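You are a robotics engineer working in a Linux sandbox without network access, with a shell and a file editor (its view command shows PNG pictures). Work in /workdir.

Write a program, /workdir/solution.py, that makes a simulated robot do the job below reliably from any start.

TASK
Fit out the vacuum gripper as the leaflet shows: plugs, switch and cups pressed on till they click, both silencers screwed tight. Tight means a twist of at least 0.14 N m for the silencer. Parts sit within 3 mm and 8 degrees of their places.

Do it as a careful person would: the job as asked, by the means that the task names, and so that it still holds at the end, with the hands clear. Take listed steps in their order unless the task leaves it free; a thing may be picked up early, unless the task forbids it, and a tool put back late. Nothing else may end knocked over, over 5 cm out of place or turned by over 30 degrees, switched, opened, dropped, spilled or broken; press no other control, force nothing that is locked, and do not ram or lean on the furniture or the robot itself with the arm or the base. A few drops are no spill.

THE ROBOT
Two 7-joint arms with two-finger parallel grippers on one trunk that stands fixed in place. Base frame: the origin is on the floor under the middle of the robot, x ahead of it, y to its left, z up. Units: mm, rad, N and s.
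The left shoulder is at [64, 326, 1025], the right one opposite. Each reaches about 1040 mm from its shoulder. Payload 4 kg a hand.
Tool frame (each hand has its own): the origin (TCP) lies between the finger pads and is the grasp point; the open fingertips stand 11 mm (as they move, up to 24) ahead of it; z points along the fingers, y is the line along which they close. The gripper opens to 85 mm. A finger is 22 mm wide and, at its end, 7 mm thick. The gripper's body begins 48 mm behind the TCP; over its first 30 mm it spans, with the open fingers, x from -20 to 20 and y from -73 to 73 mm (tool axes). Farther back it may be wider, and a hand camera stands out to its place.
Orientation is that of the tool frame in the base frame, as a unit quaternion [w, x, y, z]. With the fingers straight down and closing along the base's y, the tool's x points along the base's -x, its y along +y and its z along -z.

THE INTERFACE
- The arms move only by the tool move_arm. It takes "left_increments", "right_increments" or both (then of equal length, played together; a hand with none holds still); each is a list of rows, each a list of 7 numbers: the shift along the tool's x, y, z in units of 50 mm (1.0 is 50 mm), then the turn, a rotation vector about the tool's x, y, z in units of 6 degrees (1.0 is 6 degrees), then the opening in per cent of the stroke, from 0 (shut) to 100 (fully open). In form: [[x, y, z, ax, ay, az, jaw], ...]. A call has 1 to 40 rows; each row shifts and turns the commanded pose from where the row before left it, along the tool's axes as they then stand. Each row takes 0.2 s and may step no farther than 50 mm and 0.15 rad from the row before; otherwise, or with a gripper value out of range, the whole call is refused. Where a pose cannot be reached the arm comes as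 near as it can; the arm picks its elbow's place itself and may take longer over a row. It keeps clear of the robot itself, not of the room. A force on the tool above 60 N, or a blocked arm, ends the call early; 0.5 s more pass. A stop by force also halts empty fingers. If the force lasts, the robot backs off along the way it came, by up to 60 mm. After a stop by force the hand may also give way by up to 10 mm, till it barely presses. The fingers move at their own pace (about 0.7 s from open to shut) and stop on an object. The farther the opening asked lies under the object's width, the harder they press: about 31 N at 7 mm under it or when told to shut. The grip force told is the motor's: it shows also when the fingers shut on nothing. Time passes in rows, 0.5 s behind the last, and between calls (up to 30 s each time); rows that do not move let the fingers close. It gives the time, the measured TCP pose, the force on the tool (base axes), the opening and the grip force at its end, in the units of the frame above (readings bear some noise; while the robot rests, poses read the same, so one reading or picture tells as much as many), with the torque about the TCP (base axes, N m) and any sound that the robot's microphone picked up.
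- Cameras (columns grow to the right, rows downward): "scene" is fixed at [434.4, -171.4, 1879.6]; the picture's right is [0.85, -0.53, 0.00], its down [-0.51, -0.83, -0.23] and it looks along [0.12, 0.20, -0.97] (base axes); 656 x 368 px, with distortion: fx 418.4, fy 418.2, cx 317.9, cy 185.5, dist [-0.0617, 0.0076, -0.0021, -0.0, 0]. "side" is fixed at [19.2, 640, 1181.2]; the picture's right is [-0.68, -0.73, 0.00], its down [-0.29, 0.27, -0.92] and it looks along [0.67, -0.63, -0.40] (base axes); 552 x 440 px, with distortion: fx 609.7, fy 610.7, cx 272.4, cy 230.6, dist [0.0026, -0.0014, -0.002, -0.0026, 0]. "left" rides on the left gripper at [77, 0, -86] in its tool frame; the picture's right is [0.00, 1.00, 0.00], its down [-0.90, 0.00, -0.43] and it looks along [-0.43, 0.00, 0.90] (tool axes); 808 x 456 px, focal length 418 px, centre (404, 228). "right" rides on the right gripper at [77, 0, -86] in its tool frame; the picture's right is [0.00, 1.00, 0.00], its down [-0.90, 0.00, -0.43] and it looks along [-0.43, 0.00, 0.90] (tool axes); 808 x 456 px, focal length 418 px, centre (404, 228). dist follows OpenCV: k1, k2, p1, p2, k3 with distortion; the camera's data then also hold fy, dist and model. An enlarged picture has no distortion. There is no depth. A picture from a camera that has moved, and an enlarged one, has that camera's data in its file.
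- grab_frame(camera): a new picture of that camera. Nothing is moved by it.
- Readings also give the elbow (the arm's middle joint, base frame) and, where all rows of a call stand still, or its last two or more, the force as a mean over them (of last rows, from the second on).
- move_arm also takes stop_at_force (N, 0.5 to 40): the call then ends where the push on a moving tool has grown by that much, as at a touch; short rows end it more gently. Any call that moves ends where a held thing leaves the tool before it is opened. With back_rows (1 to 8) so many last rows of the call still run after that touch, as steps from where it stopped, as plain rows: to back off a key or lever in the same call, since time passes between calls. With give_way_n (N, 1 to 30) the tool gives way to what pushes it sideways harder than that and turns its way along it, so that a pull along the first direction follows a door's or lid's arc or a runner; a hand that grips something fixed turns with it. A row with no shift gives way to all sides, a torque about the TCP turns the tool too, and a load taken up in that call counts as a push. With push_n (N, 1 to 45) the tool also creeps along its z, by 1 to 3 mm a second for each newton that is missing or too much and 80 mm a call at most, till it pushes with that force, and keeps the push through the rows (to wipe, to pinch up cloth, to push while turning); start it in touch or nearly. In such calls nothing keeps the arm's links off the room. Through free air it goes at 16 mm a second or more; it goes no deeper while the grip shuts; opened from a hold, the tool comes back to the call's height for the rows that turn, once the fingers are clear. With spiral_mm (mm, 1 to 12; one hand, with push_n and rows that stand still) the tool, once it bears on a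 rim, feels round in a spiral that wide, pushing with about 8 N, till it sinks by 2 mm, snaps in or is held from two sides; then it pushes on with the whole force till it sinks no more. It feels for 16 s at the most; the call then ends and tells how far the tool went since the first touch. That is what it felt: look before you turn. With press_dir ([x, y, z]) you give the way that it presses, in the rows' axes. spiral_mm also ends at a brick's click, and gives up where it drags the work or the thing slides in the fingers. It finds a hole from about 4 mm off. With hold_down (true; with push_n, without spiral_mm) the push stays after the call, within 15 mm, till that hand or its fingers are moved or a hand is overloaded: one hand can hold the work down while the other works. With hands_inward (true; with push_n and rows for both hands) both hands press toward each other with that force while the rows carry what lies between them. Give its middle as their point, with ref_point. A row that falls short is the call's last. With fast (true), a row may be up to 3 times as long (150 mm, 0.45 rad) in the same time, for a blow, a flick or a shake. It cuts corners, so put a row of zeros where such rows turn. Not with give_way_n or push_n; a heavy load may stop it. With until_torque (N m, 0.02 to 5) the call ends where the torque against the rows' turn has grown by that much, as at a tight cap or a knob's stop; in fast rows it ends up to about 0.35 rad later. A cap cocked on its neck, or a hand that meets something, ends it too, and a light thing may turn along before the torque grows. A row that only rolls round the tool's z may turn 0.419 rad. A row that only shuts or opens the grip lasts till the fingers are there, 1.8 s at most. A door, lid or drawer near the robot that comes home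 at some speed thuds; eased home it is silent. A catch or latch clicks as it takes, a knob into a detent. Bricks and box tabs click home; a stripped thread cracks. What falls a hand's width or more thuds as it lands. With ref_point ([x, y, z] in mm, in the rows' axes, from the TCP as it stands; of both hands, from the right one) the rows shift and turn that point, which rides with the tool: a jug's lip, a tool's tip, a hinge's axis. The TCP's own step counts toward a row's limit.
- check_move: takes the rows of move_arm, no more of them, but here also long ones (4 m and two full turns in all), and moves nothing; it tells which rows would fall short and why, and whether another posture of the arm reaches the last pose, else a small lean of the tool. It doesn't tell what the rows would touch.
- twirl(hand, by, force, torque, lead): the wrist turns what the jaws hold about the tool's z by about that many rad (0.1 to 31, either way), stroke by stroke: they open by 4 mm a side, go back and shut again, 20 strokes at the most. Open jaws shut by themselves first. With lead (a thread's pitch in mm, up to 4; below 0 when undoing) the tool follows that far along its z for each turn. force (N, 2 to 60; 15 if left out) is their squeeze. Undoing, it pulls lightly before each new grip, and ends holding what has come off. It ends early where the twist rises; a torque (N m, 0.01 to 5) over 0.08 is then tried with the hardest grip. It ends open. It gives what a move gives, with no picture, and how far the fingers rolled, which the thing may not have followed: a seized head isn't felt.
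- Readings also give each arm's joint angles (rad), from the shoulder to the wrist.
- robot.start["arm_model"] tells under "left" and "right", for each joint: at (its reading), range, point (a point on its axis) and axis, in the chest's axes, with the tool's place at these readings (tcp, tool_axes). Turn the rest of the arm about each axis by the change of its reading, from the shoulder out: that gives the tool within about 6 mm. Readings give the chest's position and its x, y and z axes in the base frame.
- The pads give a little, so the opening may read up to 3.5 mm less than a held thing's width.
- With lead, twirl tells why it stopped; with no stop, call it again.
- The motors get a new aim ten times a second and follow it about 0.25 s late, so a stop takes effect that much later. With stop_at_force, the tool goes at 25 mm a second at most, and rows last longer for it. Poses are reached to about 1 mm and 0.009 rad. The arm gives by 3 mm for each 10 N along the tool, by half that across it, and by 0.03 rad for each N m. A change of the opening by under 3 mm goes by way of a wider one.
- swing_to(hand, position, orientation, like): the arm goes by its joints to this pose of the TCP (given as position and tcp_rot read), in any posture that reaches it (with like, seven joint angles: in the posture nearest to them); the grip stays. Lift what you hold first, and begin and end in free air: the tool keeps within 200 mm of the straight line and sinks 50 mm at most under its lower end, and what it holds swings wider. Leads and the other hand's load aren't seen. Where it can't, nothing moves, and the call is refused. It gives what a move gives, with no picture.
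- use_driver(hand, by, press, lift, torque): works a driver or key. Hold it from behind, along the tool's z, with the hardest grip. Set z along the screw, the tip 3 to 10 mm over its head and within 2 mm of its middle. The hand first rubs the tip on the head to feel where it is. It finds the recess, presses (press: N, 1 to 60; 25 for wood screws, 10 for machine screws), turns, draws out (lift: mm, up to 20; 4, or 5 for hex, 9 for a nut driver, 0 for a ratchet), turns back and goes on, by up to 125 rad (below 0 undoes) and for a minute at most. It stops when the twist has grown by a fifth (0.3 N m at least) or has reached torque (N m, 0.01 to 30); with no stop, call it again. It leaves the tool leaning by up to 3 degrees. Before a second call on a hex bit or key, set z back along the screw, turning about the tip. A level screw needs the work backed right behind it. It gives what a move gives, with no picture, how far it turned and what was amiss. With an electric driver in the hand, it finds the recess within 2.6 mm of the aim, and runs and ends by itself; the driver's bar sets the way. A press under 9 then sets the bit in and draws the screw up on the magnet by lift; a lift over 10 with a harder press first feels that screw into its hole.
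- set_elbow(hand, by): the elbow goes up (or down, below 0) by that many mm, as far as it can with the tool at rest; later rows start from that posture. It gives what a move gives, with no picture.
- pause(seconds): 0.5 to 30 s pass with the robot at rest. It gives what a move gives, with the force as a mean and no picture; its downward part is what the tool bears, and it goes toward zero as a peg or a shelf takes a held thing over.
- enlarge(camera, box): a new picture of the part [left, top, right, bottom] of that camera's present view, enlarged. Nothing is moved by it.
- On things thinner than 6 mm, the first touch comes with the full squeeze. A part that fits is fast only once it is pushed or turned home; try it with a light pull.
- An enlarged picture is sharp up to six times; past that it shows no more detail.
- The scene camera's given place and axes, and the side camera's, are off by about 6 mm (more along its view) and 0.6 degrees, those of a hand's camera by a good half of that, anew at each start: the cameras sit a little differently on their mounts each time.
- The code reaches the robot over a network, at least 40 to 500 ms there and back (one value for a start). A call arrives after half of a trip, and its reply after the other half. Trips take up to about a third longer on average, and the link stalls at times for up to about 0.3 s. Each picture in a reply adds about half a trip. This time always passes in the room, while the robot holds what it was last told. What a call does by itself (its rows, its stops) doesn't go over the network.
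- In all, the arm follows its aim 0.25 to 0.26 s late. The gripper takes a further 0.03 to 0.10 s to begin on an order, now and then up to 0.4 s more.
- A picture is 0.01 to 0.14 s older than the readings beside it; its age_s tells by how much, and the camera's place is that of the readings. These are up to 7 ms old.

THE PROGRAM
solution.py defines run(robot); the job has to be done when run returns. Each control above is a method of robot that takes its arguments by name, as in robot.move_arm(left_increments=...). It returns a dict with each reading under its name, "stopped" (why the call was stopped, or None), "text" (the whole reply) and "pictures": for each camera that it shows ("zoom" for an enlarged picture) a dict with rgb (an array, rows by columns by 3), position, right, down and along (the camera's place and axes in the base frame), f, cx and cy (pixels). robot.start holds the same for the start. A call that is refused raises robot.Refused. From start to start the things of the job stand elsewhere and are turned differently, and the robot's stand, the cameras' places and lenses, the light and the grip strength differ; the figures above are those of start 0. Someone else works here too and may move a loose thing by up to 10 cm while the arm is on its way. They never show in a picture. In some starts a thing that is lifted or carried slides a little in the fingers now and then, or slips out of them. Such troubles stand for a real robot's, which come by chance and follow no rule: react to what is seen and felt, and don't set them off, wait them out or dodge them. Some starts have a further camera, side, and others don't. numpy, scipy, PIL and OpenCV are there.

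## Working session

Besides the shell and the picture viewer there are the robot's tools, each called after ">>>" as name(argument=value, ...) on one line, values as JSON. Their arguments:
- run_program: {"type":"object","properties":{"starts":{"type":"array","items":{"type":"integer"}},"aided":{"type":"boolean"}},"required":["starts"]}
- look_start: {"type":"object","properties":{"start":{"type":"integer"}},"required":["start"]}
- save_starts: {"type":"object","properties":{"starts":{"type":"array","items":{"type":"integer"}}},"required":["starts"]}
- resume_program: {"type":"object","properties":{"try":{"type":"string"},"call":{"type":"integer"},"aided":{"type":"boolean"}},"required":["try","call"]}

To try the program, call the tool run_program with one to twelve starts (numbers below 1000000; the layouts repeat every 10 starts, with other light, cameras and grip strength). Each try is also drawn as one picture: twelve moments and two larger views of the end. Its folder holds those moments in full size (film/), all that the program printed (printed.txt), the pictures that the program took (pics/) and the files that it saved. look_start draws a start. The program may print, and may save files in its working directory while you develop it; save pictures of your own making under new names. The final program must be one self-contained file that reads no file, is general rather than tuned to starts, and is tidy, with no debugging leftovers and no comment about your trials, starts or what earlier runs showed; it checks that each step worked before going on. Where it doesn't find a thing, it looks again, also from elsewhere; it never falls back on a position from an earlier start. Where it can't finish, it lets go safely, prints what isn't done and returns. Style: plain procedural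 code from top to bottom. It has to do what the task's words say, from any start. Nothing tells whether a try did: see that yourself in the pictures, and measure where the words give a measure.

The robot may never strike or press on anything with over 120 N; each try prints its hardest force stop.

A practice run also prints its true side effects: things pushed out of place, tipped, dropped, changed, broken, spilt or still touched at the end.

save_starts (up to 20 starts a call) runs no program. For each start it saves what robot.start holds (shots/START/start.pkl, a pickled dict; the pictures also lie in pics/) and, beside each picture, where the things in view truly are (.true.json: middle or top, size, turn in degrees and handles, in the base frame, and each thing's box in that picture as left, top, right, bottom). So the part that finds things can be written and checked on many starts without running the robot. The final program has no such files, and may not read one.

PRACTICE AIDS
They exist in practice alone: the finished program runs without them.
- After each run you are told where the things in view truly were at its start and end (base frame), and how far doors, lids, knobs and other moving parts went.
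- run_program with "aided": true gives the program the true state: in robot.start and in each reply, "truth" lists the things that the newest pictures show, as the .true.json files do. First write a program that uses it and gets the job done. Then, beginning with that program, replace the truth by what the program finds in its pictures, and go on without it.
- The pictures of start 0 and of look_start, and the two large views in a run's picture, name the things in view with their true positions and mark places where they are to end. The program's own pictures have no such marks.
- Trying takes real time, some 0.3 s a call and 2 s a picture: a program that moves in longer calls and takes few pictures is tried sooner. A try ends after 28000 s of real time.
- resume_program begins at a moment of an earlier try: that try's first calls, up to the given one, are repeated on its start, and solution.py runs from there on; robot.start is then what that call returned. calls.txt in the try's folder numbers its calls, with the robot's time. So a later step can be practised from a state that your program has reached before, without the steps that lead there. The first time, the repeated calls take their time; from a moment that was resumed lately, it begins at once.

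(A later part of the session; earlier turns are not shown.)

>>> run_program(starts=[7,2], aided=true)

```text
start 7: the program ran to its end; ended at 2920 s after 1381 calls; force stops 0; side effects: none; picture: runs/012_start7/film.png
truly, at the start (base frame, mm): spacer sleeve middle [637.0, -200.0, 755.0], turned 45.0 degrees; spacer sleeve middle [465.0, -279.0, 755.0], turned 9.0 degrees; spacer sleeve middle [376.0, -555.0, 755.0], turned -179.0 degrees; spacer sleeve middle [173.0, -715.0, 755.0], turned -156.0 degrees; pump cartridge middle [599.0, -374.0, 766.0], turned 159.0 degrees; locating pin middle [391.0, -484.0, 763.0], turned 117.0 degrees; pump cartridge middle [390.0, -409.0, 766.0], turned -23.0 degrees; locating pin middle [826.0, -350.0, 763.0], turned -10.0 degrees; suction cup middle [446.0, -395.0, 757.0], turned -123.0 degrees; suction cup middle [583.0, -244.0, 757.0], turned 123.0 degrees; suction cup middle [472.0, -704.0, 757.0], turned -11.0 degrees; suction cup middle [328.0, -398.0, 757.0], turned -80.0 degrees; silencer middle [646.0, -125.0, 762.0], turned 117.0 degrees; blanking plug middle [366.0, -803.0, 755.0], turned -42.0 degrees; silencer middle [237.0, -587.0, 762.0], turned -46.0 degrees; blanking plug middle [295.0, -859.0, 755.0], turned 145.0 degrees
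truly, at the end (base frame, mm): spacer sleeve middle [627.0, -464.0, 805.0], turned 30.0 degrees; spacer sleeve middle [486.0, -606.0, 805.0], turned -28.0 degrees; spacer sleeve middle [554.0, -391.0, 805.0], turned -34.0 degrees; spacer sleeve middle [412.0, -532.0, 805.0], turned -111.0 degrees; pump cartridge middle [585.0, -500.0, 816.0], turned 100.0 degrees; locating pin middle [446.0, -572.0, 813.0], turned 117.0 degrees; pump cartridge middle [543.0, -543.0, 816.0], turned -38.0 degrees; locating pin middle [593.0, -425.0, 813.0], turned -26.0 degrees; suction cup middle [627.0, -465.0, 837.0], turned -123.0 degrees; suction cup middle [554.0, -391.0, 837.0], turned 109.0 degrees; suction cup middle [486.0, -606.0, 837.0], turned 4.0 degrees; suction cup middle [412.0, -532.0, 837.0], turned -94.0 degrees; silencer middle [543.0, -543.0, 830.0], turned 10.0 degrees; blanking plug middle [449.0, -499.0, 807.0], turned -12.0 degrees; silencer middle [585.0, -501.0, 830.0], turned 148.0 degrees; blanking plug middle [550.0, -465.0, 807.0], turned -169.0 degrees
Done.
cpu 266 calls 1381 views 157 t 2920 {'PLAN call': 24, 'FORGET': 1, '>> things': 4, 'spiral_mm': 26, 'home False': 24}

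start 2: the program ran to its end; ended at 1319 s after 403 calls; force stops 0; side effects: none; picture: runs/012_start2/film.png
truly, at the start (base frame, mm): spacer sleeve middle [773.0, 308.0, 755.0], turned 21.0 degrees; spacer sleeve middle [542.0, 278.0, 755.0], turned 0.0 degrees; spacer sleeve middle [578.0, -294.0, 755.0], turned 124.0 degrees; spacer sleeve middle [664.0, -442.0, 755.0], turned -94.0 degrees; pump cartridge middle [758.0, 190.0, 772.0], turned -134.0 degrees; locating pin middle [519.0, -12.0, 763.0], turned 87.0 degrees; pump cartridge middle [616.0, 344.0, 766.0], turned 85.0 degrees; locating pin middle [601.0, 264.0, 763.0], turned 90.0 degrees; suction cup middle [605.0, 57.0, 757.0], turned 75.0 degrees; suction cup middle [620.0, -65.0, 757.0], turned -116.0 degrees; suction cup middle [720.0, -415.0, 757.0], turned 77.0 degrees; suction cup middle [542.0, -177.0, 757.0], turned 38.0 degrees; silencer middle [539.0, 70.0, 762.0], turned 49.0 degrees; blanking plug middle [629.0, 8.0, 755.0], turned 95.0 degrees; silencer middle [805.0, -366.0, 762.0], turned 57.0 degrees; blanking plug middle [612.0, -379.0, 755.0], turned 6.0 degrees
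truly, at the end (base frame, mm): spacer sleeve middle [773.0, 308.0, 755.0], turned 21.0 degrees; spacer sleeve middle [542.0, 278.0, 755.0], turned 0.0 degrees; spacer sleeve middle [578.0, -294.0, 755.0], turned 124.0 degrees; spacer sleeve middle [664.0, -442.0, 755.0], turned -94.0 degrees; pump cartridge middle [758.0, 190.0, 772.0], turned -134.0 degrees; locating pin middle [519.0, -12.0, 763.0], turned 87.0 degrees; pump cartridge middle [616.0, 344.0, 766.0], turned 85.0 degrees; locating pin middle [601.0, 264.0, 763.0], turned 90.0 degrees; suction cup middle [605.0, 57.0, 757.0], turned 75.0 degrees; suction cup middle [620.0, -65.0, 757.0], turned -116.0 degrees; suction cup middle [720.0, -415.0, 757.0], turned 77.0 degrees; suction cup middle [542.0, -177.0, 757.0], turned 38.0 degrees; silencer middle [539.0, 70.0, 762.0], turned 49.0 degrees; blanking plug middle [558.0, 166.0, 748.0], turned -108.0 degrees; silencer middle [805.0, -366.0, 762.0], turned 57.0 degrees; blanking plug middle [670.0, -85.0, 807.0], turned 97.0 degrees
Not done: plug, switch, pin, pin, cartridge, cartridge, silencer, silencer, sleeve, sleeve, sleeve, sleeve, cup, cup, cup, cup
cpu 505 calls 401 views 104 t 1319 {'PLAN call': 15, 'STAGE': 1, 'FAILED': 13, '>> things': 12}
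```

```bash
cd /workdir/runs && grep '>>' 012_start7/trace.txt | cut -c1-200 | head -150
```

```text
>> things 10 views; missing {} lea[  4 206]:0.90 lef[-235  -39]:0.89 rig[235 -40]:0.78 cup[ -21 -125]:0.90 cup[179 112]:0.88 cup[-225 -135]:0.88 cup[  65 -207]:0.86 car[  29 -155]:0.83 plu[325 107]:0.
>> things 17 views; missing {} lea[  3 207]:0.99 lef[-235  -39]:0.90 rig[235 -40]:0.78 cup[179 112]:0.93 cup[-225 -135]:0.93 cup[  66 -207]:0.92 cup[ -21 -125]:0.89 plu[415  96]:0.85 plu[325 107]:0.84
>> PLAN call 73 plug [ 50. -50.   2.] ('plug', array([325., 107., -50.]), 'right', (0, 0), array([ 0. ,  0. , 41.4]), 'c1.3', 'seat')
>> found True plug [324.2 107.1 -50. ] score 0.83 sight 1.00 TRUE-EST [-0.1 -1.2 -0.3] tilt 0
>> found True plug [323.8 106.4 -50.7] score 0.89 sight 1.00 TRUE-EST [ 0.2 -0.6  0.4] tilt 0
>> hold score 0.70 d [ 0.1 -0.2  2.2] turn [0.  2.7 0. ] TRUE-EST [-0.1  0.8  1.7] tilt 1
>> shift [-0.33  0.1 ] met 0.77
>> home True off [ 0.2 -1.3 -2. ] ['snap']
>> shift [-0.34  0.05] met 0.84
>> rise 0.5 score 0.89 TRUE-EST [ 0.3 -0.3 -0.3] tilt 0
>> PLAN call 110 plug [-45.  -2.   2.] ('plug', array([415.,  96., -50.]), 'right', (0, 0), array([ 0. ,  0. , 41.4]), 'c1.3', 'seat')
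>> found True plug [414.1  96.5 -49.9] score 0.83 sight 1.00 TRUE-EST [-0.2 -1.2 -0.4] tilt 0
>> found True plug [413.8  95.9 -50.4] score 0.87 sight 1.00 TRUE-EST [ 0.1 -0.7  0.1] tilt 0
>> hold score 0.68 d [1.5 0.1 0.9] turn [ 0.1  2.9 -0. ] TRUE-EST [-0.5  0.2  1.2] tilt 1
>> shift [-0.33  0.1 ] met 0.71
>> home True off [ 0.7 -1.2 -1.9] ['snap']
>> shift [-0.42  0.1 ] met 0.70
>> rise 0.5 score 0.82 TRUE-EST [-0.1 -1.  -0.3] tilt 0
>> PLAN call 147 switch [-12. -46.   0.] ('switch', array([ 195., -155.,  -49.]), 'right', (2, -10), array([ 4.7,  0. , 41.5]), 'c1.8', 'seat')
>> found True switch [ 193.7 -155.   -49. ] score 0.84 sight 1.00 
>> found True switch [ 193.6 -155.4  -49.4] score 0.72 sight 1.00 
>> hold score 0.52 d [ 2.1  0.3 -1.6] turn [ 0.2  0.9 -0.2] 
>> shift [-0.28  0.33] met 0.79
>> home True off [-1.5 -0.6  3.2] ['snap']
>> shift [-0.09  0.06] met 0.72
>> rise 1.5 score 0.74 
>> PLAN call 174 pin [-104.    0.    0.] ('pin', array([-322.,  112.,  -51.]), 'right', (0, 10), array([-5. ,  0. , 47.1]), 'c2.2', 'seat')
>> found True pin [-322.2  111.6  -50.6] score 0.69 sight 1.00 TRUE-EST [ 0.6 -0.8  0.3] tilt 0
>> found True pin [-321.8  111.5  -50.7] score 0.56 sight 1.00 TRUE-EST [ 0.3 -0.5  0.4] tilt 0
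>> hold score 0.73 d [-3.   0.6  6.7] turn [ 0.   2.9 -0. ] TRUE-EST [-2.2  1.5  6.4] tilt 0
>> hold score 0.74 d [-0.3  0.1 -0. ] turn [-0.1 -0.  -0. ] TRUE-EST [-2.4  2.2  5.9] tilt 2
>> shift [-0.21  0.03] met 0.78
>> home False off [-0.7  0.9  9.4] []
>> hold score 0.73 d [ 0.3 -0.2 -0. ] turn [-0.  -0.1 -0. ] TRUE-EST [-1.6  2.   5.8] tilt 2
>> shift [-0.16  0.25] met 0.77
>> home True off [ 1.3 -2.4 -6.6] []
>> shift [-0.34  0.24] met 0.82
>> rise 0.0 score 0.75 TRUE-EST [ 0.2 -0.8 -0.3] tilt 0
>> PLAN call 237 pin [104.   0.   0.] None
>> things 6 views; missing {} lef[-235  -40]:0.90 rig[235 -40]:0.79 cup[ -21 -125]:0.89 cup[179 112]:0.89 cup[-225 -135]:0.88 car[  28 -155]:0.79 car[-144  -32]:0.67 cup[  65 -207]:0.65 sle[142 -62]:0
>> PLAN call 255 pin [104.   0.   0.] ('pin', array([  81., -102.,  -50.]), 'right', (0, 0), array([ 0. ,  0. , 44.5]), 'c1.1', 'seat')
>> found True pin [  80.7 -101.5  -50.1] score 0.34 sight 1.00 TRUE-EST [ 0.1 -0.6 -0.2] tilt 0
>> found True pin [  80.7 -101.6  -50.1] score 0.66 sight 1.00 TRUE-EST [ 0.2 -0.4 -0.2] tilt 0
>> hold score 0.65 d [-0.1  0.   1.9] turn [ 0.  2. -0.] TRUE-EST [-0.2  1.3  2. ] tilt 1
>> shift [-0.41 -0.02] met 0.81
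>> home True off [ 0.8 -0.9 -2. ] []
>> shift [-0.31  0.02] met 0.75
>> rise -0.5 score 0.65 TRUE-EST [ 0.1 -0.8 -0.3] tilt 0
>> PLAN call 287 cartridge [-45.  48.   0.] ('cartridge', array([-144.,  -32.,  -50.]), 'right', (0, 0), array([ 0. ,  0. , 55.5]), 'c1.2', 'seat')
>> found True cartridge [-143.8  -31.8  -50.1] score 0.78 sight 1.00 TRUE-EST [-0.1 -0.9 -0.2] tilt 0
>> found True cartridge [-144.   -31.9  -50.1] score 0.82 sight 1.00 TRUE-EST [ 0.2 -0.7 -0.2] tilt 0
>> hold score 0.68 d [ 0.3 -0.3  4.4] turn [0.7 1.8 0. ] TRUE-EST [-1.2  0.9  3.5] tilt 1
>> hold score 0.77 d [0.2 0.1 0.4] turn [-0.1  0.2  0. ] TRUE-EST [-1.7  1.3  3.4] tilt 1
>> shift [-0.28  0.16] met 0.78
>> home True off [ 0.9 -1.7 -4.4] []
>> shift [-0.49  0.26] met 0.77
>> rise 0.5 score 0.69 TRUE-EST [-0.1 -1.5 -0.3] tilt 0
>> PLAN call 344 cartridge [15. 48.  0.] ('cartridge', array([  28., -155.,  -50.]), 'right', (0, 0), array([ 0. ,  0. , 55.5]), 'c1.0', 'seat')
>> found True cartridge [  28.5 -155.1  -49.6] score 0.80 sight 1.00 TRUE-EST [ 0.1 -0.8 -0.7] tilt 0
>> found True cartridge [  28.3 -155.4  -50. ] score 0.88 sight 1.00 TRUE-EST [ 0.3 -0.6 -0.2] tilt 0
>> hold score 0.59 d [-0.1 -0.5 -0.4] turn [ 0.6 -0.6 -0. ] TRUE-EST [ 0.6 -1.3 -0.6] tilt 1
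>> shift [-0.25  0.14] met 0.74
>> home True off [ 0.3  0.2 -0.3] []
>> shift [-0.46  0.14] met 0.72
>> rise -0.5 score 0.64 TRUE-EST [-0.  -0.8 -0.3] tilt 0
>> PLAN call 376 silencer [-45.   48.   18.5] ('silencer', array([ 262., -138.,  -50.]), 'right', (0, 0), array([ 0. ,  0. , 43.8]), 'c0.0', 'seat')
>> found True silencer [ 262.  -137.2  -49.5] score 0.85 sight 1.00 TRUE-EST [ 0.5 -0.7 -0.8] tilt 0
>> found True silencer [ 262.  -136.9  -49.3] score 0.87 sight 1.00 TRUE-EST [ 0.5 -1.  -1. ] tilt 0
>> hold score 0.79 d [ 0.1 -0.3  1.1] turn [0.1 0.9 0. ] TRUE-EST [ 0.7 -0.8 -0.3] tilt 1
>> shift [-0.55 -0.06] met 0.70
>> home True off [-0.1  0.1  0.6] []
>> shift [-0.53 -0.13] met 0.73
>> rise 0.5 score 0.82 TRUE-EST [ 0.6 -0.8  0.2] tilt 0
>> STROKES call 408 ('right', (0, 0), array([ 0. ,  0. , 43.8]), (3.665191429188092))
>> shift [-0.27  0.01] met 0.73
>> SCREWED True [-45.    48.    17.62]
>> PLAN call 445 silencer [15.  48.  18.5] ('silencer', array([-353., -175.,  -50.]), 'right', (0, 0), array([ 0. ,  0. , 43.8]), 'c0.2', 'seat')
>> found True silencer [-353.9 -174.3  -49.8] score 0.85 sight 1.00 TRUE-EST [ 0.6 -1.1 -0.5] tilt 0
>> found True silencer [-354.  -173.8  -49.4] score 0.85 sight 1.00 TRUE-EST [ 0.6 -1.6 -0.9] tilt 0
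>> hold score 0.73 d [ 0.1 -0.1  1.4] turn [0.1 0.4 0. ] TRUE-EST [ 0.8 -0.6 -0.3] tilt 1
>> shift [-0.54  0.17] met 0.72
>> home True off [0.4 0.3 0.5] []
>> shift [-0.21  0.27] met 0.84
>> rise 0.5 score 0.85 TRUE-EST [-0.  -0.8  0.2] tilt 0
>> STROKES call 477 ('right', (0, 0), array([ 0. ,  0. , 43.8]), (3.665191429188092))
>> shift [ 0.26 -0.29] met 0.80
>> SCREWED True [15.   48.   18.12]
>> PLAN call 498 sleeve [-100.   52.    0.] ('sleeve', array([-116., -194.,  -50.]), 'right', (0, 0), array([ 0. ,  0. , 30.3]), 'c0.2', 'seat')
>> found True sleeve [-116.7 -193.3  -49.9] score 0.81 sight 1.00 TRUE-EST [ 0.1 -1.2 -0.4] tilt 0
>> found True sleeve [-116.8 -193.1  -49.2] score 0.64 sight 1.00 TRUE-EST [ 0.2 -1.5 -1.1] tilt 0
>> hold score 0.61 d [ 1.1  0.3 -1.9] turn [-0.1 -1.1  0. ] TRUE-EST [ 2.  -2.2 -3.8] tilt 1
>> shift [-0.41  0.23] met 0.66
>> home False off [-2.3  2.4  3. ] []
>> hold score 0.64 d [ 0.5 -0.4 -0.5] turn [ 0.   1.4 -0. ] TRUE-EST [ 2.9 -2.5 -3.7] tilt 0
>> shift [-0.31 -0.09] met 0.67
>> home False off [-3.1  3.2  3.2] []
>> hold score 0.62 d [ 1.4  0.5 -0.6] turn [-0.1  4.1  0. ] TRUE-EST [ 2.1 -2.1 -3.8] tilt 6
>> hold score 0.68 d [-0.  -0.   0.5] turn [-0.1  0.5  0. ] TRUE-EST [ 2.5 -2.2 -3.7] tilt 2
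>> shift [-0.4   0.18] met 0.62
>> home False off [-2.5  2.6  3.2] []
>> hold score 0.67 d [-0.2  0.1 -0.2] turn [-0.1  0.   0. ] TRUE-EST [ 2.2 -2.8 -3.2] tilt 0
>> shift [0.18 0.03] met 0.63
>> home False off [-2.9  2.7  3.3] []
>> hold score 0.68 d [ 0.  -0.5 -0.2] turn [ 0.1 -0.2 -0. ] TRUE-EST [ 0.8 -3.4 -3.5] tilt 1
>> PLAN call 598 sleeve [-100.   52.    0.] ('sleeve', array([ -0., 140., -50.]), 'right', (0, 0), array([ 0. ,  0. , 30.3]), 'c0.2', 'seat')
>> found True sleeve [  0.7 137.9 -49.9] score 0.83 sight 1.00 TRUE-EST [ 0.9 -0.9 -0.4] tilt 0
>> found True sleeve [  0.3 138.1 -49.7] score 0.58 sight 1.00 TRUE-EST [ 1.3 -1.1 -0.6] tilt 0
>> hold score 0.62 d [ 1.   0.  -2.9] turn [-0.1 -0.7  0. ] TRUE-EST [ 2.2 -2.8 -4. ] tilt 0
>> hold score 0.61 d [-0.1  0.1  0.5] turn [0.  0.1 0. ] TRUE-EST [ 2.1 -2.8 -3.7] tilt 1
>> shift [-0.54  0.13] met 0.71
>> home False off [-2.   2.3  3.4] []
>> hold score 0.62 d [ 0.1  0.  -0. ] turn [-0.1  0.2 -0. ] TRUE-EST [ 2.6 -2.7 -3.5] tilt 1
>> shift [-0.44  0.07] met 0.64
>> home False off [-2.3  2.2  3.7] []
>> hold score 0.61 d [ 0.3 -0.1 -0.3] turn [ 0.   0.2 -0. ] TRUE-EST [ 2.7 -2.7 -3.6] tilt 0
>> shift [-0.68  0.28] met 0.67
>> home False off [-2.   2.4  3.6] []
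>> hold score 0.65 d [-0.  -0.1  0.3] turn [ 0.1  0.  -0. ] TRUE-EST [ 2.4 -2.7 -3.7] tilt 0
>> shift [-0.69  0.14] met 0.67
>> home False off [-2.1  2.7  3.5] []
>> hold score 0.63 d [-0.3 -0.5 -0.1] turn [-0.1  0.2 -0. ] TRUE-EST [ 0.5 -3.5 -4. ] tilt 1
>> PLAN call 700 sleeve [-100.   52.    0.] ('sleeve', array([-293., -128.,  -50.]), 'right', (0, 0), array([ 0. ,  0. , 30.3]), 'c0.2', 'seat')
>> found True sleeve [-293.8 -127.9  -50.2] score 0.85 sight 1.00 TRUE-EST [-0.2 -1.  -0.1] tilt 0
>> found True sleeve [-293.8 -127.4  -49.8] score 0.65 sight 1.00 TRUE-EST [-0.3 -1.5 -0.5] tilt 0
>> hold score 0.56 d [ 3.7  0.2 -3.4] turn [-0.3 -1.  -0. ] TRUE-EST [ 2.5 -3.2 -3.7] tilt 0
>> hold score 0.62 d [-0.1 -0.   0.2] turn [ 0.1  0.  -0. ] TRUE-EST [ 2.5 -2.7 -4. ] tilt 1
>> shift [-0.61  0.32] met 0.72
>> home False off [-2.1  2.2  3.5] []
>> hold score 0.55 d [-3.6  0.3  6.5] turn [0.3 3.4 0.1] TRUE-EST [-1.2  0.6  3. ] tilt 1
>> hold score 0.61 d [ 0.3 -0.4  0.2] turn [0.1 0.2 0. ] TRUE-EST [-0.3  0.5  2.7] tilt 4
>> shift [-0.52  0.05] met 0.61
>> home True off [ 1.3 -1.2 -0.4] []
>> shift [ 0.26 -0.22] met 0.53
>> rise 1.0 score 0.72 TRUE-EST [-0.3 -1.2 -0.3] tilt 0
>> PLAN call 792 sleeve [100.  52.   0.] ('sleeve', array([280., 120., -50.]), 'right', (0, 0), array([ 0. ,  0. , 30.3]), 'c0.1', 'seat')
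>> found True sleeve [280.4 117.3 -49.9] score 0.80 sight 1.00 TRUE-EST [ 0.6 -0.8 -0.4] tilt 0
>> found True sleeve [280.5 117.7 -49.1] score 0.68 sight 1.00 TRUE-EST [ 0.4 -1.1 -1.2] tilt 0
>> hold score 0.57 d [ 2.2 -0.3 -0.2] turn [ 0.   2.2 -0. ] TRUE-EST [ 1.  -1.8 -1.6] tilt 1
>> shift [-0.37  0.3 ] met 0.63
>> home True off [-0.6  0.5  1.9] []
>> shift [-0.32  0.52] met 0.64
>> rise 1.0 score 0.85 TRUE-EST [-0.2 -0.5 -0.3] tilt 0
>> PLAN call 838 sleeve [-100.  -52.    0.] ('sleeve', array([142., -62., -50.]), 'right', (0, 0), array([-8. ,  0. , 33.3]), 'c1.3', 'seat')
>> found True sleeve [142.4 -61.6 -49.6] score 0.80 sight 1.00 TRUE-EST [-0.7 -0.8 -0.7] tilt 0
>> found True sleeve [142.8 -61.7 -48.9] score 0.64 sight 1.00 TRUE-EST [-1.1 -0.7 -1.3] tilt 0
>> hold score 0.71 d [ 2.2 -0.  -2.1] turn [ 0.1 -1.1 -0. ] TRUE-EST [ 2.7 -2.9 -3.5] tilt 1
>> hold score 0.74 d [-0.1 -0.1 -0.5] turn [ 0.  -0.3  0. ] TRUE-EST [ 2.7 -3.  -4.3] tilt 1
>> shift [-0.3   0.01] met 0.72
>> home False off [-2.7  2.   3.8] []
>> hold score 0.71 d [-0.1  0.2  0. ] turn [-0.  -0.4 -0. ] TRUE-EST [ 2.1 -3.  -3.7] tilt 0
```

View /workdir/runs/012_start7/film.png

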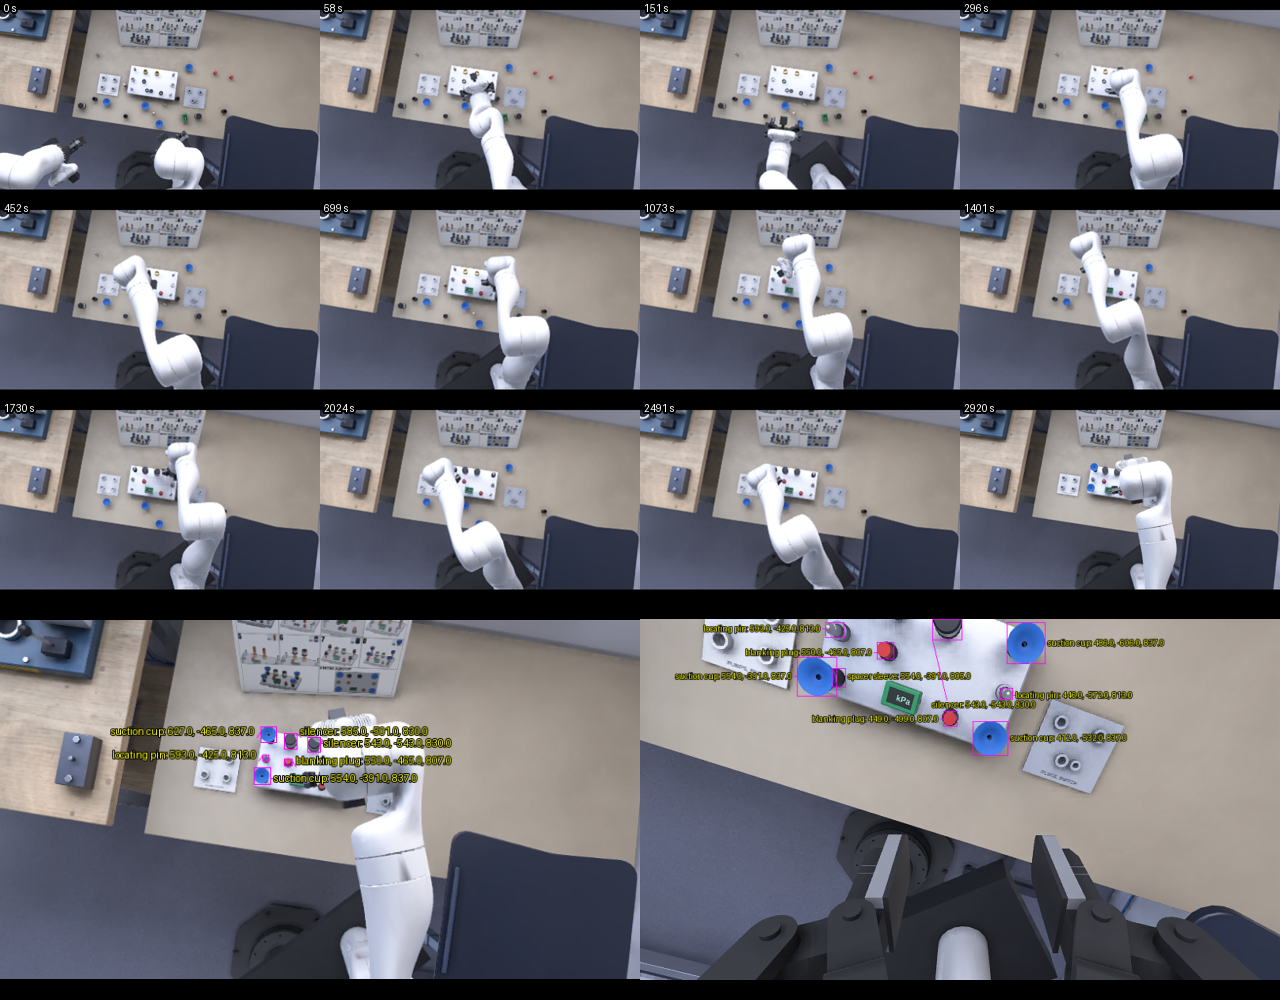

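```bash
cd /workdir/runs && awk '/STROKES/{p=1} p{print} /SCREWED/{p=0}' 012_start7/trace.txt | cut -c1-210 | sed "s/{'until_torque': 0.1}/UT/"
```

```text
>> STROKES call 408 ('right', (0, 0), array([ 0. ,  0. , 43.8]), (3.665191429188092))
  #409 t932.7 mo r [-45.   47.7 128.5] y120 l-0 op 38.9  F [-0.1  0.8 -0.8] T [-0.01 -0.04 -0.03]  
  #410 t938.9 sw r [-44.5  48.2 109. ] y-140 l0 op 38.9  dq [-0.01 -0.   -0.01  0.    0.01 -0.   -0.  ]  
  #411 t940.9 mo r [-46.4  47.9  86.6] y-140 l0 op 38.9  F [ 0.4  0.1 -0.1] T [-0.02  0.02  0.  ] {'stop_at_force': 8} 
  view 64 call 413
>> shift [-0.27  0.01] met 0.73
  #414 t945.5 mo r [-45.   48.1  61.8] y-140 l0 op 38.9  F [ 0.3  0.4 -0.7] T [-0.01 -0.01 -0.04] {'stop_at_force': 10} 
  #415 t947.1 mo r [-44.6  47.9  62.3] y-140 l-0 op 29.3  F [ 1.3 -1.2  1.1] T [-0.05 -0.04  0.02]  
  #416 t948.6 mo r [-44.6  47.9  62.3] y-140 l-0 op 29.3  F [ 2.  -2.7  0.5] T [-0.11 -0.02  0.02]  
     twist -1.445
  #417 t950.4 mo r [-44.5  47.6  62.2] y-163 l-0 op 29.3  F [ 0.6 -0.2  0. ] T [ 0.04 -0.01 -0.01] UT 
  #418 t951.9 mo r [-44.5  47.6  62.2] y-163 l-0 op 29.3  F [ 0.6 -0.7  0.8] T [ 0.03  0.   -0.07]  
     twist -0.389
  #419 t953.7 mo r [-44.4  47.4  62.1] y174 l0 op 29.3  F [ 0.1 -0.5 -0.7] T [ 0.01 -0.02  0.  ] UT 
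  #420 t955.2 mo r [-44.4  47.4  62.1] y174 l0 op 29.3  F [ 0.1 -0.1 -0.4] T [ 0.01  0.   -0.03]  
     twist -0.062
  #421 t957.0 mo r [-44.6  47.2  62. ] y151 l-0 op 29.3  F [ 1.5 -3.2  1. ] T [0.06 0.01 0.05] UT 
  #422 t958.5 mo r [-44.6  47.2  62. ] y151 l-0 op 29.3  F [ 1.6 -2.3  0.4] T [0.02 0.05 0.  ]  
     twist -0.150
  #423 t960.2 mo r [-44.8  47.   62. ] y128 l-0 op 29.3  F [ 0.4 -2.9 -0.3] T [ 0.13 -0.01  0.01] UT 
  #424 t961.8 mo r [-44.8  47.   62. ] y128 l-0 op 29.3  F [ 0.7 -2.8  0.1] T [ 0.04 -0.01  0.04]  
     twist -0.699
  #425 t963.5 mo r [-44.9  46.9  61.9] y105 l-0 op 29.3  F [ 1.1 -3.3  0.9] T [-0.16 -0.05  0.02] UT 
  #426 t965.0 mo r [-44.9  46.9  61.9] y105 l-0 op 29.3  F [ 0.6 -3.3 -0.6] T [-0.17  0.03  0.01]  
     twist -0.545
  #427 t966.8 mo r [-45.1  47.   61.8] y83 l-0 op 29.3  F [-0.9 -3.5 -0.5] T [-0.02 -0.02 -0.04] UT 
  #428 t968.3 mo r [-45.1  47.   61.8] y83 l-0 op 29.3  F [-0.1 -3.5  0.4] T [-0.04  0.01  0.01]  
     twist -0.603
  #429 t970.1 mo r [-45.3  47.   61.7] y60 l-0 op 29.3  F [-1.2 -2.2  0.5] T [0.   0.   0.03] UT 
  #430 t971.6 mo r [-45.3  47.   61.7] y60 l-0 op 29.3  F [-0.4 -2.7 -0.4] T [-0.02  0.02  0.04]  
     twist -0.228
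  #431 t973.4 mo r [-45.4  47.   61.8] y37 l-0 op 29.3  F [-0.5 -2.9 -0.6] T [0.06 0.28 0.03] UT 
  #432 t974.9 mo r [-45.4  47.   61.8] y37 l-0 op 29.3  F [-1.  -3.8 -0.8] T [0.02 0.12 0.02]  
     twist -0.544
  #433 t976.6 mo r [-45.5  47.2  61.7] y14 l-0 op 29.3  F [-1.  -4.9 -0.3] T [0.03 0.01 0.05] UT 
  #434 t978.2 mo r [-45.5  47.2  61.7] y14 l-0 op 29.3  F [-1.  -3.8 -0.4] T [ 0.01 -0.01  0.  ]  
     twist -0.084
  #435 t979.6 mo r [-45.5  47.2  61.7] y10 l-0 op 29.3  F [-0.6 -3.5  0.3] T [-0.02 -0.01  0.01] UT 
  #436 t980.9 mo r [-44.6  48.6  62.6] y10 l-0 op 38.9  F [ 0.2 -0.4 -0.6] T [0.04 0.01 0.  ]  
  #437 t987.4 mo r [-45.7  48.1  61.4] y-140 l-0 op 38.9  F [ 0.   0.  -1.3] T [ 0.01  0.01 -0.01]  
  #438 t988.8 mo r [-45.8  48.1  61.4] y-140 l-0 op 38.9  F [0.2 1.2 0.4] T [ 0.01  0.01 -0.04] {'stop_at_force': 10} 
  #439 t990.1 mo r [-44.4  47.4  61.5] y-140 l-0 op 38.9  F [-0.1  0.2  0.2] T [ 0.01 -0.04 -0.03]  
  #440 t991.5 mo r [-45.7  47.9  61.6] y-140 l-0 op 38.9  F [-0.6  0.1  0.2] T [ 0.03 -0.01  0.03]  
  #441 t992.8 mo r [-45.   47.3  61.4] y-140 l0 op 29.2  F [ 1.8 -2.8  1.1] T [-0.03 -0.04  0.04]  
  #442 t994.3 mo r [-45.   47.3  61.4] y-140 l0 op 29.2  F [ 2.1 -2.5  0.8] T [-0.05 -0.05  0.03]  
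     twist 0.923
  #443 t996.1 mo r [-45.   48.5  61.6] y-140 l0 op 38.7  F [-0.6 -0.5  0.2] T [-0.01  0.01 -0.02]  
  #444 t997.2 mo r [-45.   48.6  61.7] y-140 l0 op 38.7  F [-0.6 -0.4  0.7] T [ 0.02  0.04 -0.01]  
  #445 t999.2 mo r [-45.4  47.9 109.1] y-140 l0 op 38.7  F [-0.1 -0.1  1.2] T [ 0.01 -0.01  0.  ]  
>> SCREWED True [-45.    48.    17.62]
>> STROKES call 477 ('right', (0, 0), array([ 0. ,  0. , 43.8]), (3.665191429188092))
  #478 t1065.5 mo r [ 15.6  47.9 128.1] y105 l-0 op 39.5  F [-0.5  0.8  0.2] T [ 0.   -0.03  0.01]  
  #479 t1072.5 sw r [ 14.7  48.1 108.9] y-140 l-0 op 39.5  dq [ 0.   -0.    0.01  0.   -0.   -0.    0.01]  
  #480 t1074.4 mo r [14.7 48.1 87.5] y-140 l-0 op 39.5  F [ 0.6 -0.6  0.2] T [-0.01  0.01  0.02] {'stop_at_force': 8} 
  view 69 call 482
>> shift [ 0.26 -0.29] met 0.80
  #483 t1079.1 mo r [15.9 47.2 61.8] y-140 l-0 op 39.5  F [ 0.1  0.  -1.5] T [-0.01 -0.01 -0.01] {'stop_at_force': 10} 
  #484 t1080.5 mo r [14.4 47.7 63. ] y-140 l-0 op 39.5  F [-0.2  0.4 -0.9] T [-0.01 -0.   -0.04]  
  #485 t1081.8 mo r [15.3 47.9 61.6] y-140 l0 op 39.5  F [ 0.1 -0.2 -0.7] T [ 0.03  0.03 -0.01]  
  #486 t1083.3 mo r [15.3 47.7 62.1] y-140 l0 op 29.0  F [-0.1 -0.4 -0.3] T [-0.03 -0.01 -0.01]  
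  #487 t1084.9 mo r [15.3 47.7 62.1] y-140 l0 op 29.0  F [ 0.2  0.5 -0.2] T [0.04 0.01 0.01]  
     twist 0.049
  #488 t1086.6 mo r [15.6 47.5 62. ] y-163 l0 op 29.0  F [-0.6 -0.7  0.1] T [ 0.04  0.   -0.01] UT 
  #489 t1088.1 mo r [15.6 47.5 62. ] y-163 l0 op 29.0  F [ 0.1 -0.4 -0.8] T [-0.03 -0.   -0.02]  
     twist -0.113
  #490 t1089.8 mo r [15.6 47.3 61.9] y174 l0 op 29.0  F [ 1.1 -3.5  1.1] T [ 0.09 -0.01  0.03] UT 
  #491 t1091.4 mo r [15.6 47.3 61.9] y174 l0 op 29.0  F [ 1.3 -2.8  0.2] T [ 0.06 -0.01  0.06]  
     twist -0.481
  #492 t1093.1 mo r [15.6 47.1 61.7] y151 l0 op 29.0  F [-0.1 -1.9  0. ] T [ 0.04 -0.01  0.01] UT 
  #493 t1094.6 mo r [15.6 47.1 61.7] y151 l0 op 29.0  F [ 1.1 -2.5  0.8] T [ 0.04 -0.04  0.  ]  
     twist -0.095
  #494 t1096.4 mo r [15.4 47.  61.6] y128 l-0 op 29.0  F [ 1.  -3.4  0.8] T [0.06 0.01 0.02] UT 
  #495 t1097.9 mo r [15.4 47.  61.6] y128 l-0 op 29.0  F [ 1.2 -3.5  0.7] T [0.05 0.04 0.03]  
     twist 0.384
  #496 t1099.2 mo r [15.3 47.9 61.7] y128 l-0 op 38.8  F [-0.7  0.6  0.4] T [-0.01 -0.   -0.03]  
  #497 t1100.4 mo r [15.3 47.9 61.8] y128 l-0 op 38.8  F [ 0.4 -0.2  0.1] T [ 0.01 -0.01 -0.01]  
  #498 t1102.3 mo r [ 16.3  46.7 108.6] y128 l-0 op 38.8  F [ 1.  -0.8  0.2] T [-0.03 -0.   -0.01]  
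>> SCREWED True [15.   48.   18.12]
```

```bash
cd /workdir/runs && grep -v '^  view' 012_start2/trace.txt | awk '/PLAN call/{n++} n>=2 && n<=4' | grep -v ' sw ' | cut -c1-230 | head -70
```

```text
>> PLAN call 77 plug [ 50. -50.   2.] ('plug', array([ 344., -107.,  -50.]), 'right', (0, -20), array([11.2,  0. , 42.2]), 'c4.1', 'seat')
  #78 t259.5 mo r [  -1.3 -199.3  224.9] y88 l37 op 27.7  F [ 0.1 -0.1  0.2] T [ 0.01 -0.03  0.  ]  
>> found True plug [ 343.3 -107.9  -50.4] score 0.83 sight 1.00 TRUE-EST [ 1.2 -0.6  0.1] tilt 0
  #82 t274.3 mo r [336.9 -99.2  12.1] y120 l-20 op 27.7  F [ 0.5  0.6 -1. ] T [-0.02 -0.01  0.01] {'stop_at_force': 8} 
>> found True plug [ 343.9 -109.   -51.1] score 0.81 sight 1.00 TRUE-EST [0.5 0.5 0.7] tilt 0
  #85 t277.6 mo r [ 337.2 -100.4   11.2] y120 l-20 op 27.7  F [-0.4  0.4 -0.9] T [0.   0.   0.02] {'stop_at_force': 8} 
  #86 t278.9 mo r [338.9 -98.9  11.5] y120 l-20 op 27.7  F [-0.   0.8  0.6] T [-0.03 -0.01  0.  ]  
  #87 t280.1 mo r [339.  -99.8  11.1] y120 l-20 op 27.7  F [ 0.2  0.3 -0.6] T [-0.    0.02  0.02]  
  #88 t281.4 mo r [339.  -99.8  11. ] y120 l-20 op 27.7  F [-0.5 -0.8 -1. ] T [ 0.02 -0.02  0.  ]  
  #89 t282.7 mo r [ 338.  -100.1   11.2] y120 l-20 op 27.7  F [-0.2 -0.   0.2] T [-0.02 -0.    0.02]  
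  #90 t285.1 mo r [ 341.7 -105.7   -8. ] y120 l-20 op 27.7  F [-0.   0.6  0. ] T [-0.    0.02 -0.02] {'stop_at_force': 8} 
  #91 t286.3 mo r [ 341.7 -105.5   -7.7] y120 l-20 op 16.0  F [ 0.1 -0.1  0.5] T [-0.02  0.01  0.03]  
  #92 t289.4 mo r [317.2 -63.3 127.4] y120 l-20 op 16.0  F [ 0.3 -0.5  0.6] T [ 0.01  0.01 -0.03]  
  !! swing_to refused it found no way there; nothing moved
  !! swing_to refused it found no way there; nothing moved
>> TRAVEL FAILED
  #96 t303.6 mo r [-200.8 -163.8    9. ] y-123 l-20 op 16.0  F [-0.1 -0.1  0.3] T [-0.03 -0.    0.  ] {'stop_at_force': 5} 
>> hold score 0.81 d [-1.3  0.2  0.8] turn [ 0.2  1.5 -0.1] TRUE-EST [-0.6 -1.7  1.2] tilt 1
  #99 t307.6 mo r [-202.2 -165.3   -2.7] y-123 l-21 op 16.0  F [ 0.2 -0.7 -1. ] T [0.01 0.03 0.  ] {'stop_at_force': 4} 
  #100 t310.2 mo r [-203.6 -165.4   -7.8] y-123 l-21 op 16.0  F [-0.5 -0.4  0.7] T [0.03 0.03 0.02] {'stop_at_force': 2.5} {'stopped': 'row 9 (right hand): TOUCH'}
  #101 t311.4 mo r [-203.7 -165.5   -7.7] y-123 l-22 op 27.7  F [-0.2 -0.3  0.3] T [-0.01 -0.01 -0.02]  
  #102 t314.5 mo r [-203.7 -164.3  128. ] y-123 l-20 op 27.7  F [-0.   0.7 -0.1] T [-0.01 -0.01  0.  ]  
>> PLAN call 102 plug [ 50. -50.   2.] ('plug', array([-200., -160.,  -50.]), 'right', (0, 10), array([-3.6,  0. , 43.1]), 'c2.1', 'seat')
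  #103 t320.8 mo r [-203.6 -164.2  127.8] y-123 l-20 op 27.7  F [-0.4 -0.2  0.1] T [-0.    0.03 -0.01]  
>> found True plug [-201.9 -161.   -50.1] score 0.80 sight 1.00 TRUE-EST [ 0.3 -0.6 -0.3] tilt 0
  #107 t334.8 mo r [-200.1 -164.8    9.4] y132 l10 op 27.7  F [ 0.5 -0.6  0.1] T [0. 0. 0.] {'stop_at_force': 8} 
>> found True plug [-201.6 -161.8  -50.9] score 0.78 sight 1.00 TRUE-EST [0.1 0.1 0.5] tilt 0
  #110 t338.1 mo r [-200.2 -164.5    9.1] y132 l9 op 27.7  F [-0.3 -0.1  0.7] T [-0.04  0.02  0.02] {'stop_at_force': 8} 
  #111 t339.4 mo r [-199.3 -164.    11. ] y132 l9 op 27.7  F [-0.6 -0.1  0.5] T [-0.02  0.01 -0.03]  
  #112 t341.5 mo r [-199.  -164.6   -7.1] y132 l9 op 27.7  F [-0.2 -0.  -0.6] T [-0.02 -0.02 -0.01] {'stop_at_force': 8} 
  #113 t342.7 mo r [-199.  -164.5   -6.8] y132 l9 op 15.9  F [-0.7  0.3  0. ] T [0.01 0.01 0.  ]  
  #114 t345.6 mo r [-197.8 -164.9  127.9] y132 l10 op 15.9  F [1.1 0.3 0.5] T [-0.02 -0.01  0.01]  
  #116 t351.2 mo r [ 51.9 -55.7  69. ] y105 l10 op 15.9  F [ 0.  -0.4  0.5] T [-0.04  0.03  0.  ] {'stop_at_force': 5} 
>> hold score 0.37 d [-0.1 -0.6  2.1] turn [-0.   1.3 -0. ] TRUE-EST [0.1 0.3 1.5] tilt 1
>> shift [ 0.07 -0.04] met 0.76
  #119 t355.3 mo r [ 51.6 -52.9  61.8] y105 l9 op 15.9  F [-0.5 -0.7  0.2] T [ 0.01 -0.01 -0.01] {'stop_at_force': 5} 
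  #120 t357.6 mo r [ 51.  -53.   55.6] y105 l9 op 15.9  F [ 0.5 -1.1  0.3] T [-0.02  0.02  0.  ] {'stop_at_force': 4} {'stopped': 'row 7 (right hand): TOUCH'}
  #121 t358.8 mo r [ 51.1 -53.   55.6] y105 l9 op 15.9  F [0.5 0.1 2.3] T [0.   0.   0.03]  
  #122 t360.1 mo r [ 51.9 -53.5  53. ] y105 l9 op 15.9  F [-0.5  0.3 -0.7] T [ 0.01 -0.01  0.  ]  
  #123 t361.4 mo r [ 51.8 -53.3  52.5] y105 l9 op 15.9  F [-0.5  0.9 -0.5] T [ 0.    0.   -0.01]  
  #124 t362.6 mo r [ 51.7 -53.3  51.4] y105 l9 op 15.9  F [ 0.9 -0.3  0.9] T [-0.    0.01  0.  ]  
  #125 t363.9 mo r [ 51.8 -53.3  49.1] y105 l9 op 15.9  F [-0.8  0.6 -0.1] T [0.01 0.   0.03]  
  #126 t365.1 mo r [ 51.7 -53.3  48.4] y105 l9 op 15.9  F [-0.5 -0.2  1.4] T [-0.    0.01  0.03]  
  #127 t366.4 mo r [ 51.8 -53.4  47. ] y105 l9 op 15.9  F [ 0.4 -0.8  0.4] T [ 0.01  0.02 -0.02]  
  #128 t367.6 mo r [ 51.7 -53.3  46.5] y105 l9 op 15.9  F [ 1.3 -0.3  1.2] T [ 0.03 -0.02 -0.02]  
  #129 t368.9 mo r [ 51.7 -53.5  45.7] y105 l9 op 15.9  F [ 0.  -1.4  2. ] T [-0.01  0.06 -0.03]  {'heard': 'snap'}
>> home True off [ 0.3 -0.6 -1.6] ['snap']
  #130 t370.1 mo r [ 51.1 -52.8  44.4] y105 l9 op 27.7  F [-0.8  0.1  0.4] T [0.02 0.01 0.  ]  
  #131 t372.2 mo r [ 51.8 -53.1  77.9] y105 l9 op 28.0  F [-0.4  0.5  0.2] T [ 0.02 -0.02  0.  ]  
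>> shift [-0.08 -0.04] met 0.79
>> rise 0.5 score 0.59 TRUE-EST [ 0.4 -0.5 -0.4] tilt 0
  #134 t376.1 mo r [ 50.7 -53.4 128.8] y105 l10 op 28.0  F [-0.6 -0.3  0.8] T [-0.01 -0.02 -0.01]  
>> PLAN call 134 plug [-45.  -2.   2.] ('plug', array([  -2., -178.,  -42.]), 'right', (0, 90), array([-21. ,   0. ,  22.4]), 'c2.4', 'STAGE [-195. -146.  -42.]')
  #135 t379.0 mo r [ 50.7 -53.5 128.5] y105 l10 op 28.0  F [ 0.2 -0.6  0.3] T [ 0.03  0.01 -0.01]  
>> found True plug [  -2.3 -178.8  -42.5] score 0.79 sight 1.00 TRUE-EST [ 1.  -0.4  0.3] tilt 90
  #139 t388.9 mo r [ -11.2 -159.4   -5.3] y115 l-0 op 27.7  F [0.1 0.6 0.6] T [-0.01  0.01  0.  ] {'stop_at_force': 8} 
>> found True plug [  -1.9 -179.7  -43.4] score 0.80 sight 1.00 TRUE-EST [0.7 0.6 1.1] tilt 90
  #142 t392.3 mo r [ -11.4 -160.9   -6.1] y115 l-0 op 27.7  F [ 0.7  0.4 -0.1] T [ 0.01 -0.01  0.  ] {'stop_at_force': 8} 
  #143 t394.1 mo r [ -11.2 -160.9  -21.7] y115 l-0 op 27.7  F [-0.8 -0.1  0.3] T [ 0.01  0.01 -0.03] {'stop_at_force': 8} 
  #144 t395.4 mo r [ -11.2 -160.8  -21.4] y115 l-0 op 15.7  F [ 0.2  0.1 -0.7] T [0.01 0.   0.01]  
  #145 t398.5 mo r [ -10.9 -159.1  114.9] y115 l-1 op 15.7  F [-1.5 -0.6 -0.7] T [ 0.02 -0.01 -0.01]  
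  #147 t411.6 mo r [-201.4 -167.5   -3.4] y-108 l-0 op 15.7  F [ 0.1 -0.5 -0.3] T [-0.    0.01  0.01] {'stop_at_force': 5} 
>> hold score 0.69 d [-1.9  0.7 -0.3] turn [-0.1 -1.7 -0.2] TRUE-EST [-0.  -2.7  2.5] tilt 90
  #150 t415.6 mo r [-201.4 -167.4  -15. ] y-108 l2 op 15.7  F [-0.2  0.9 -0.8] T [-0.    0.04 -0.03] {'stop_at_force': 4} 
  #151 t418.7 mo r [-201.7 -167.3  -21.8] y-108 l2 op 15.7  F [-0.4 -0.2  2.1] T [0.   0.   0.03] {'stop_at_force': 2.5} 
  #152 t419.9 mo r [-201.5 -167.5  -23.1] y-108 l2 op 28.0  F [-0.4  0.2 -1.2] T [-0.02 -0.02  0.02]  
  #153 t423.0 mo r [-202.5 -165.1  115.9] y-108 l-0 op 28.0  F [0.6 0.6 0. ] T [ 0.02 -0.03  0.02]  
```

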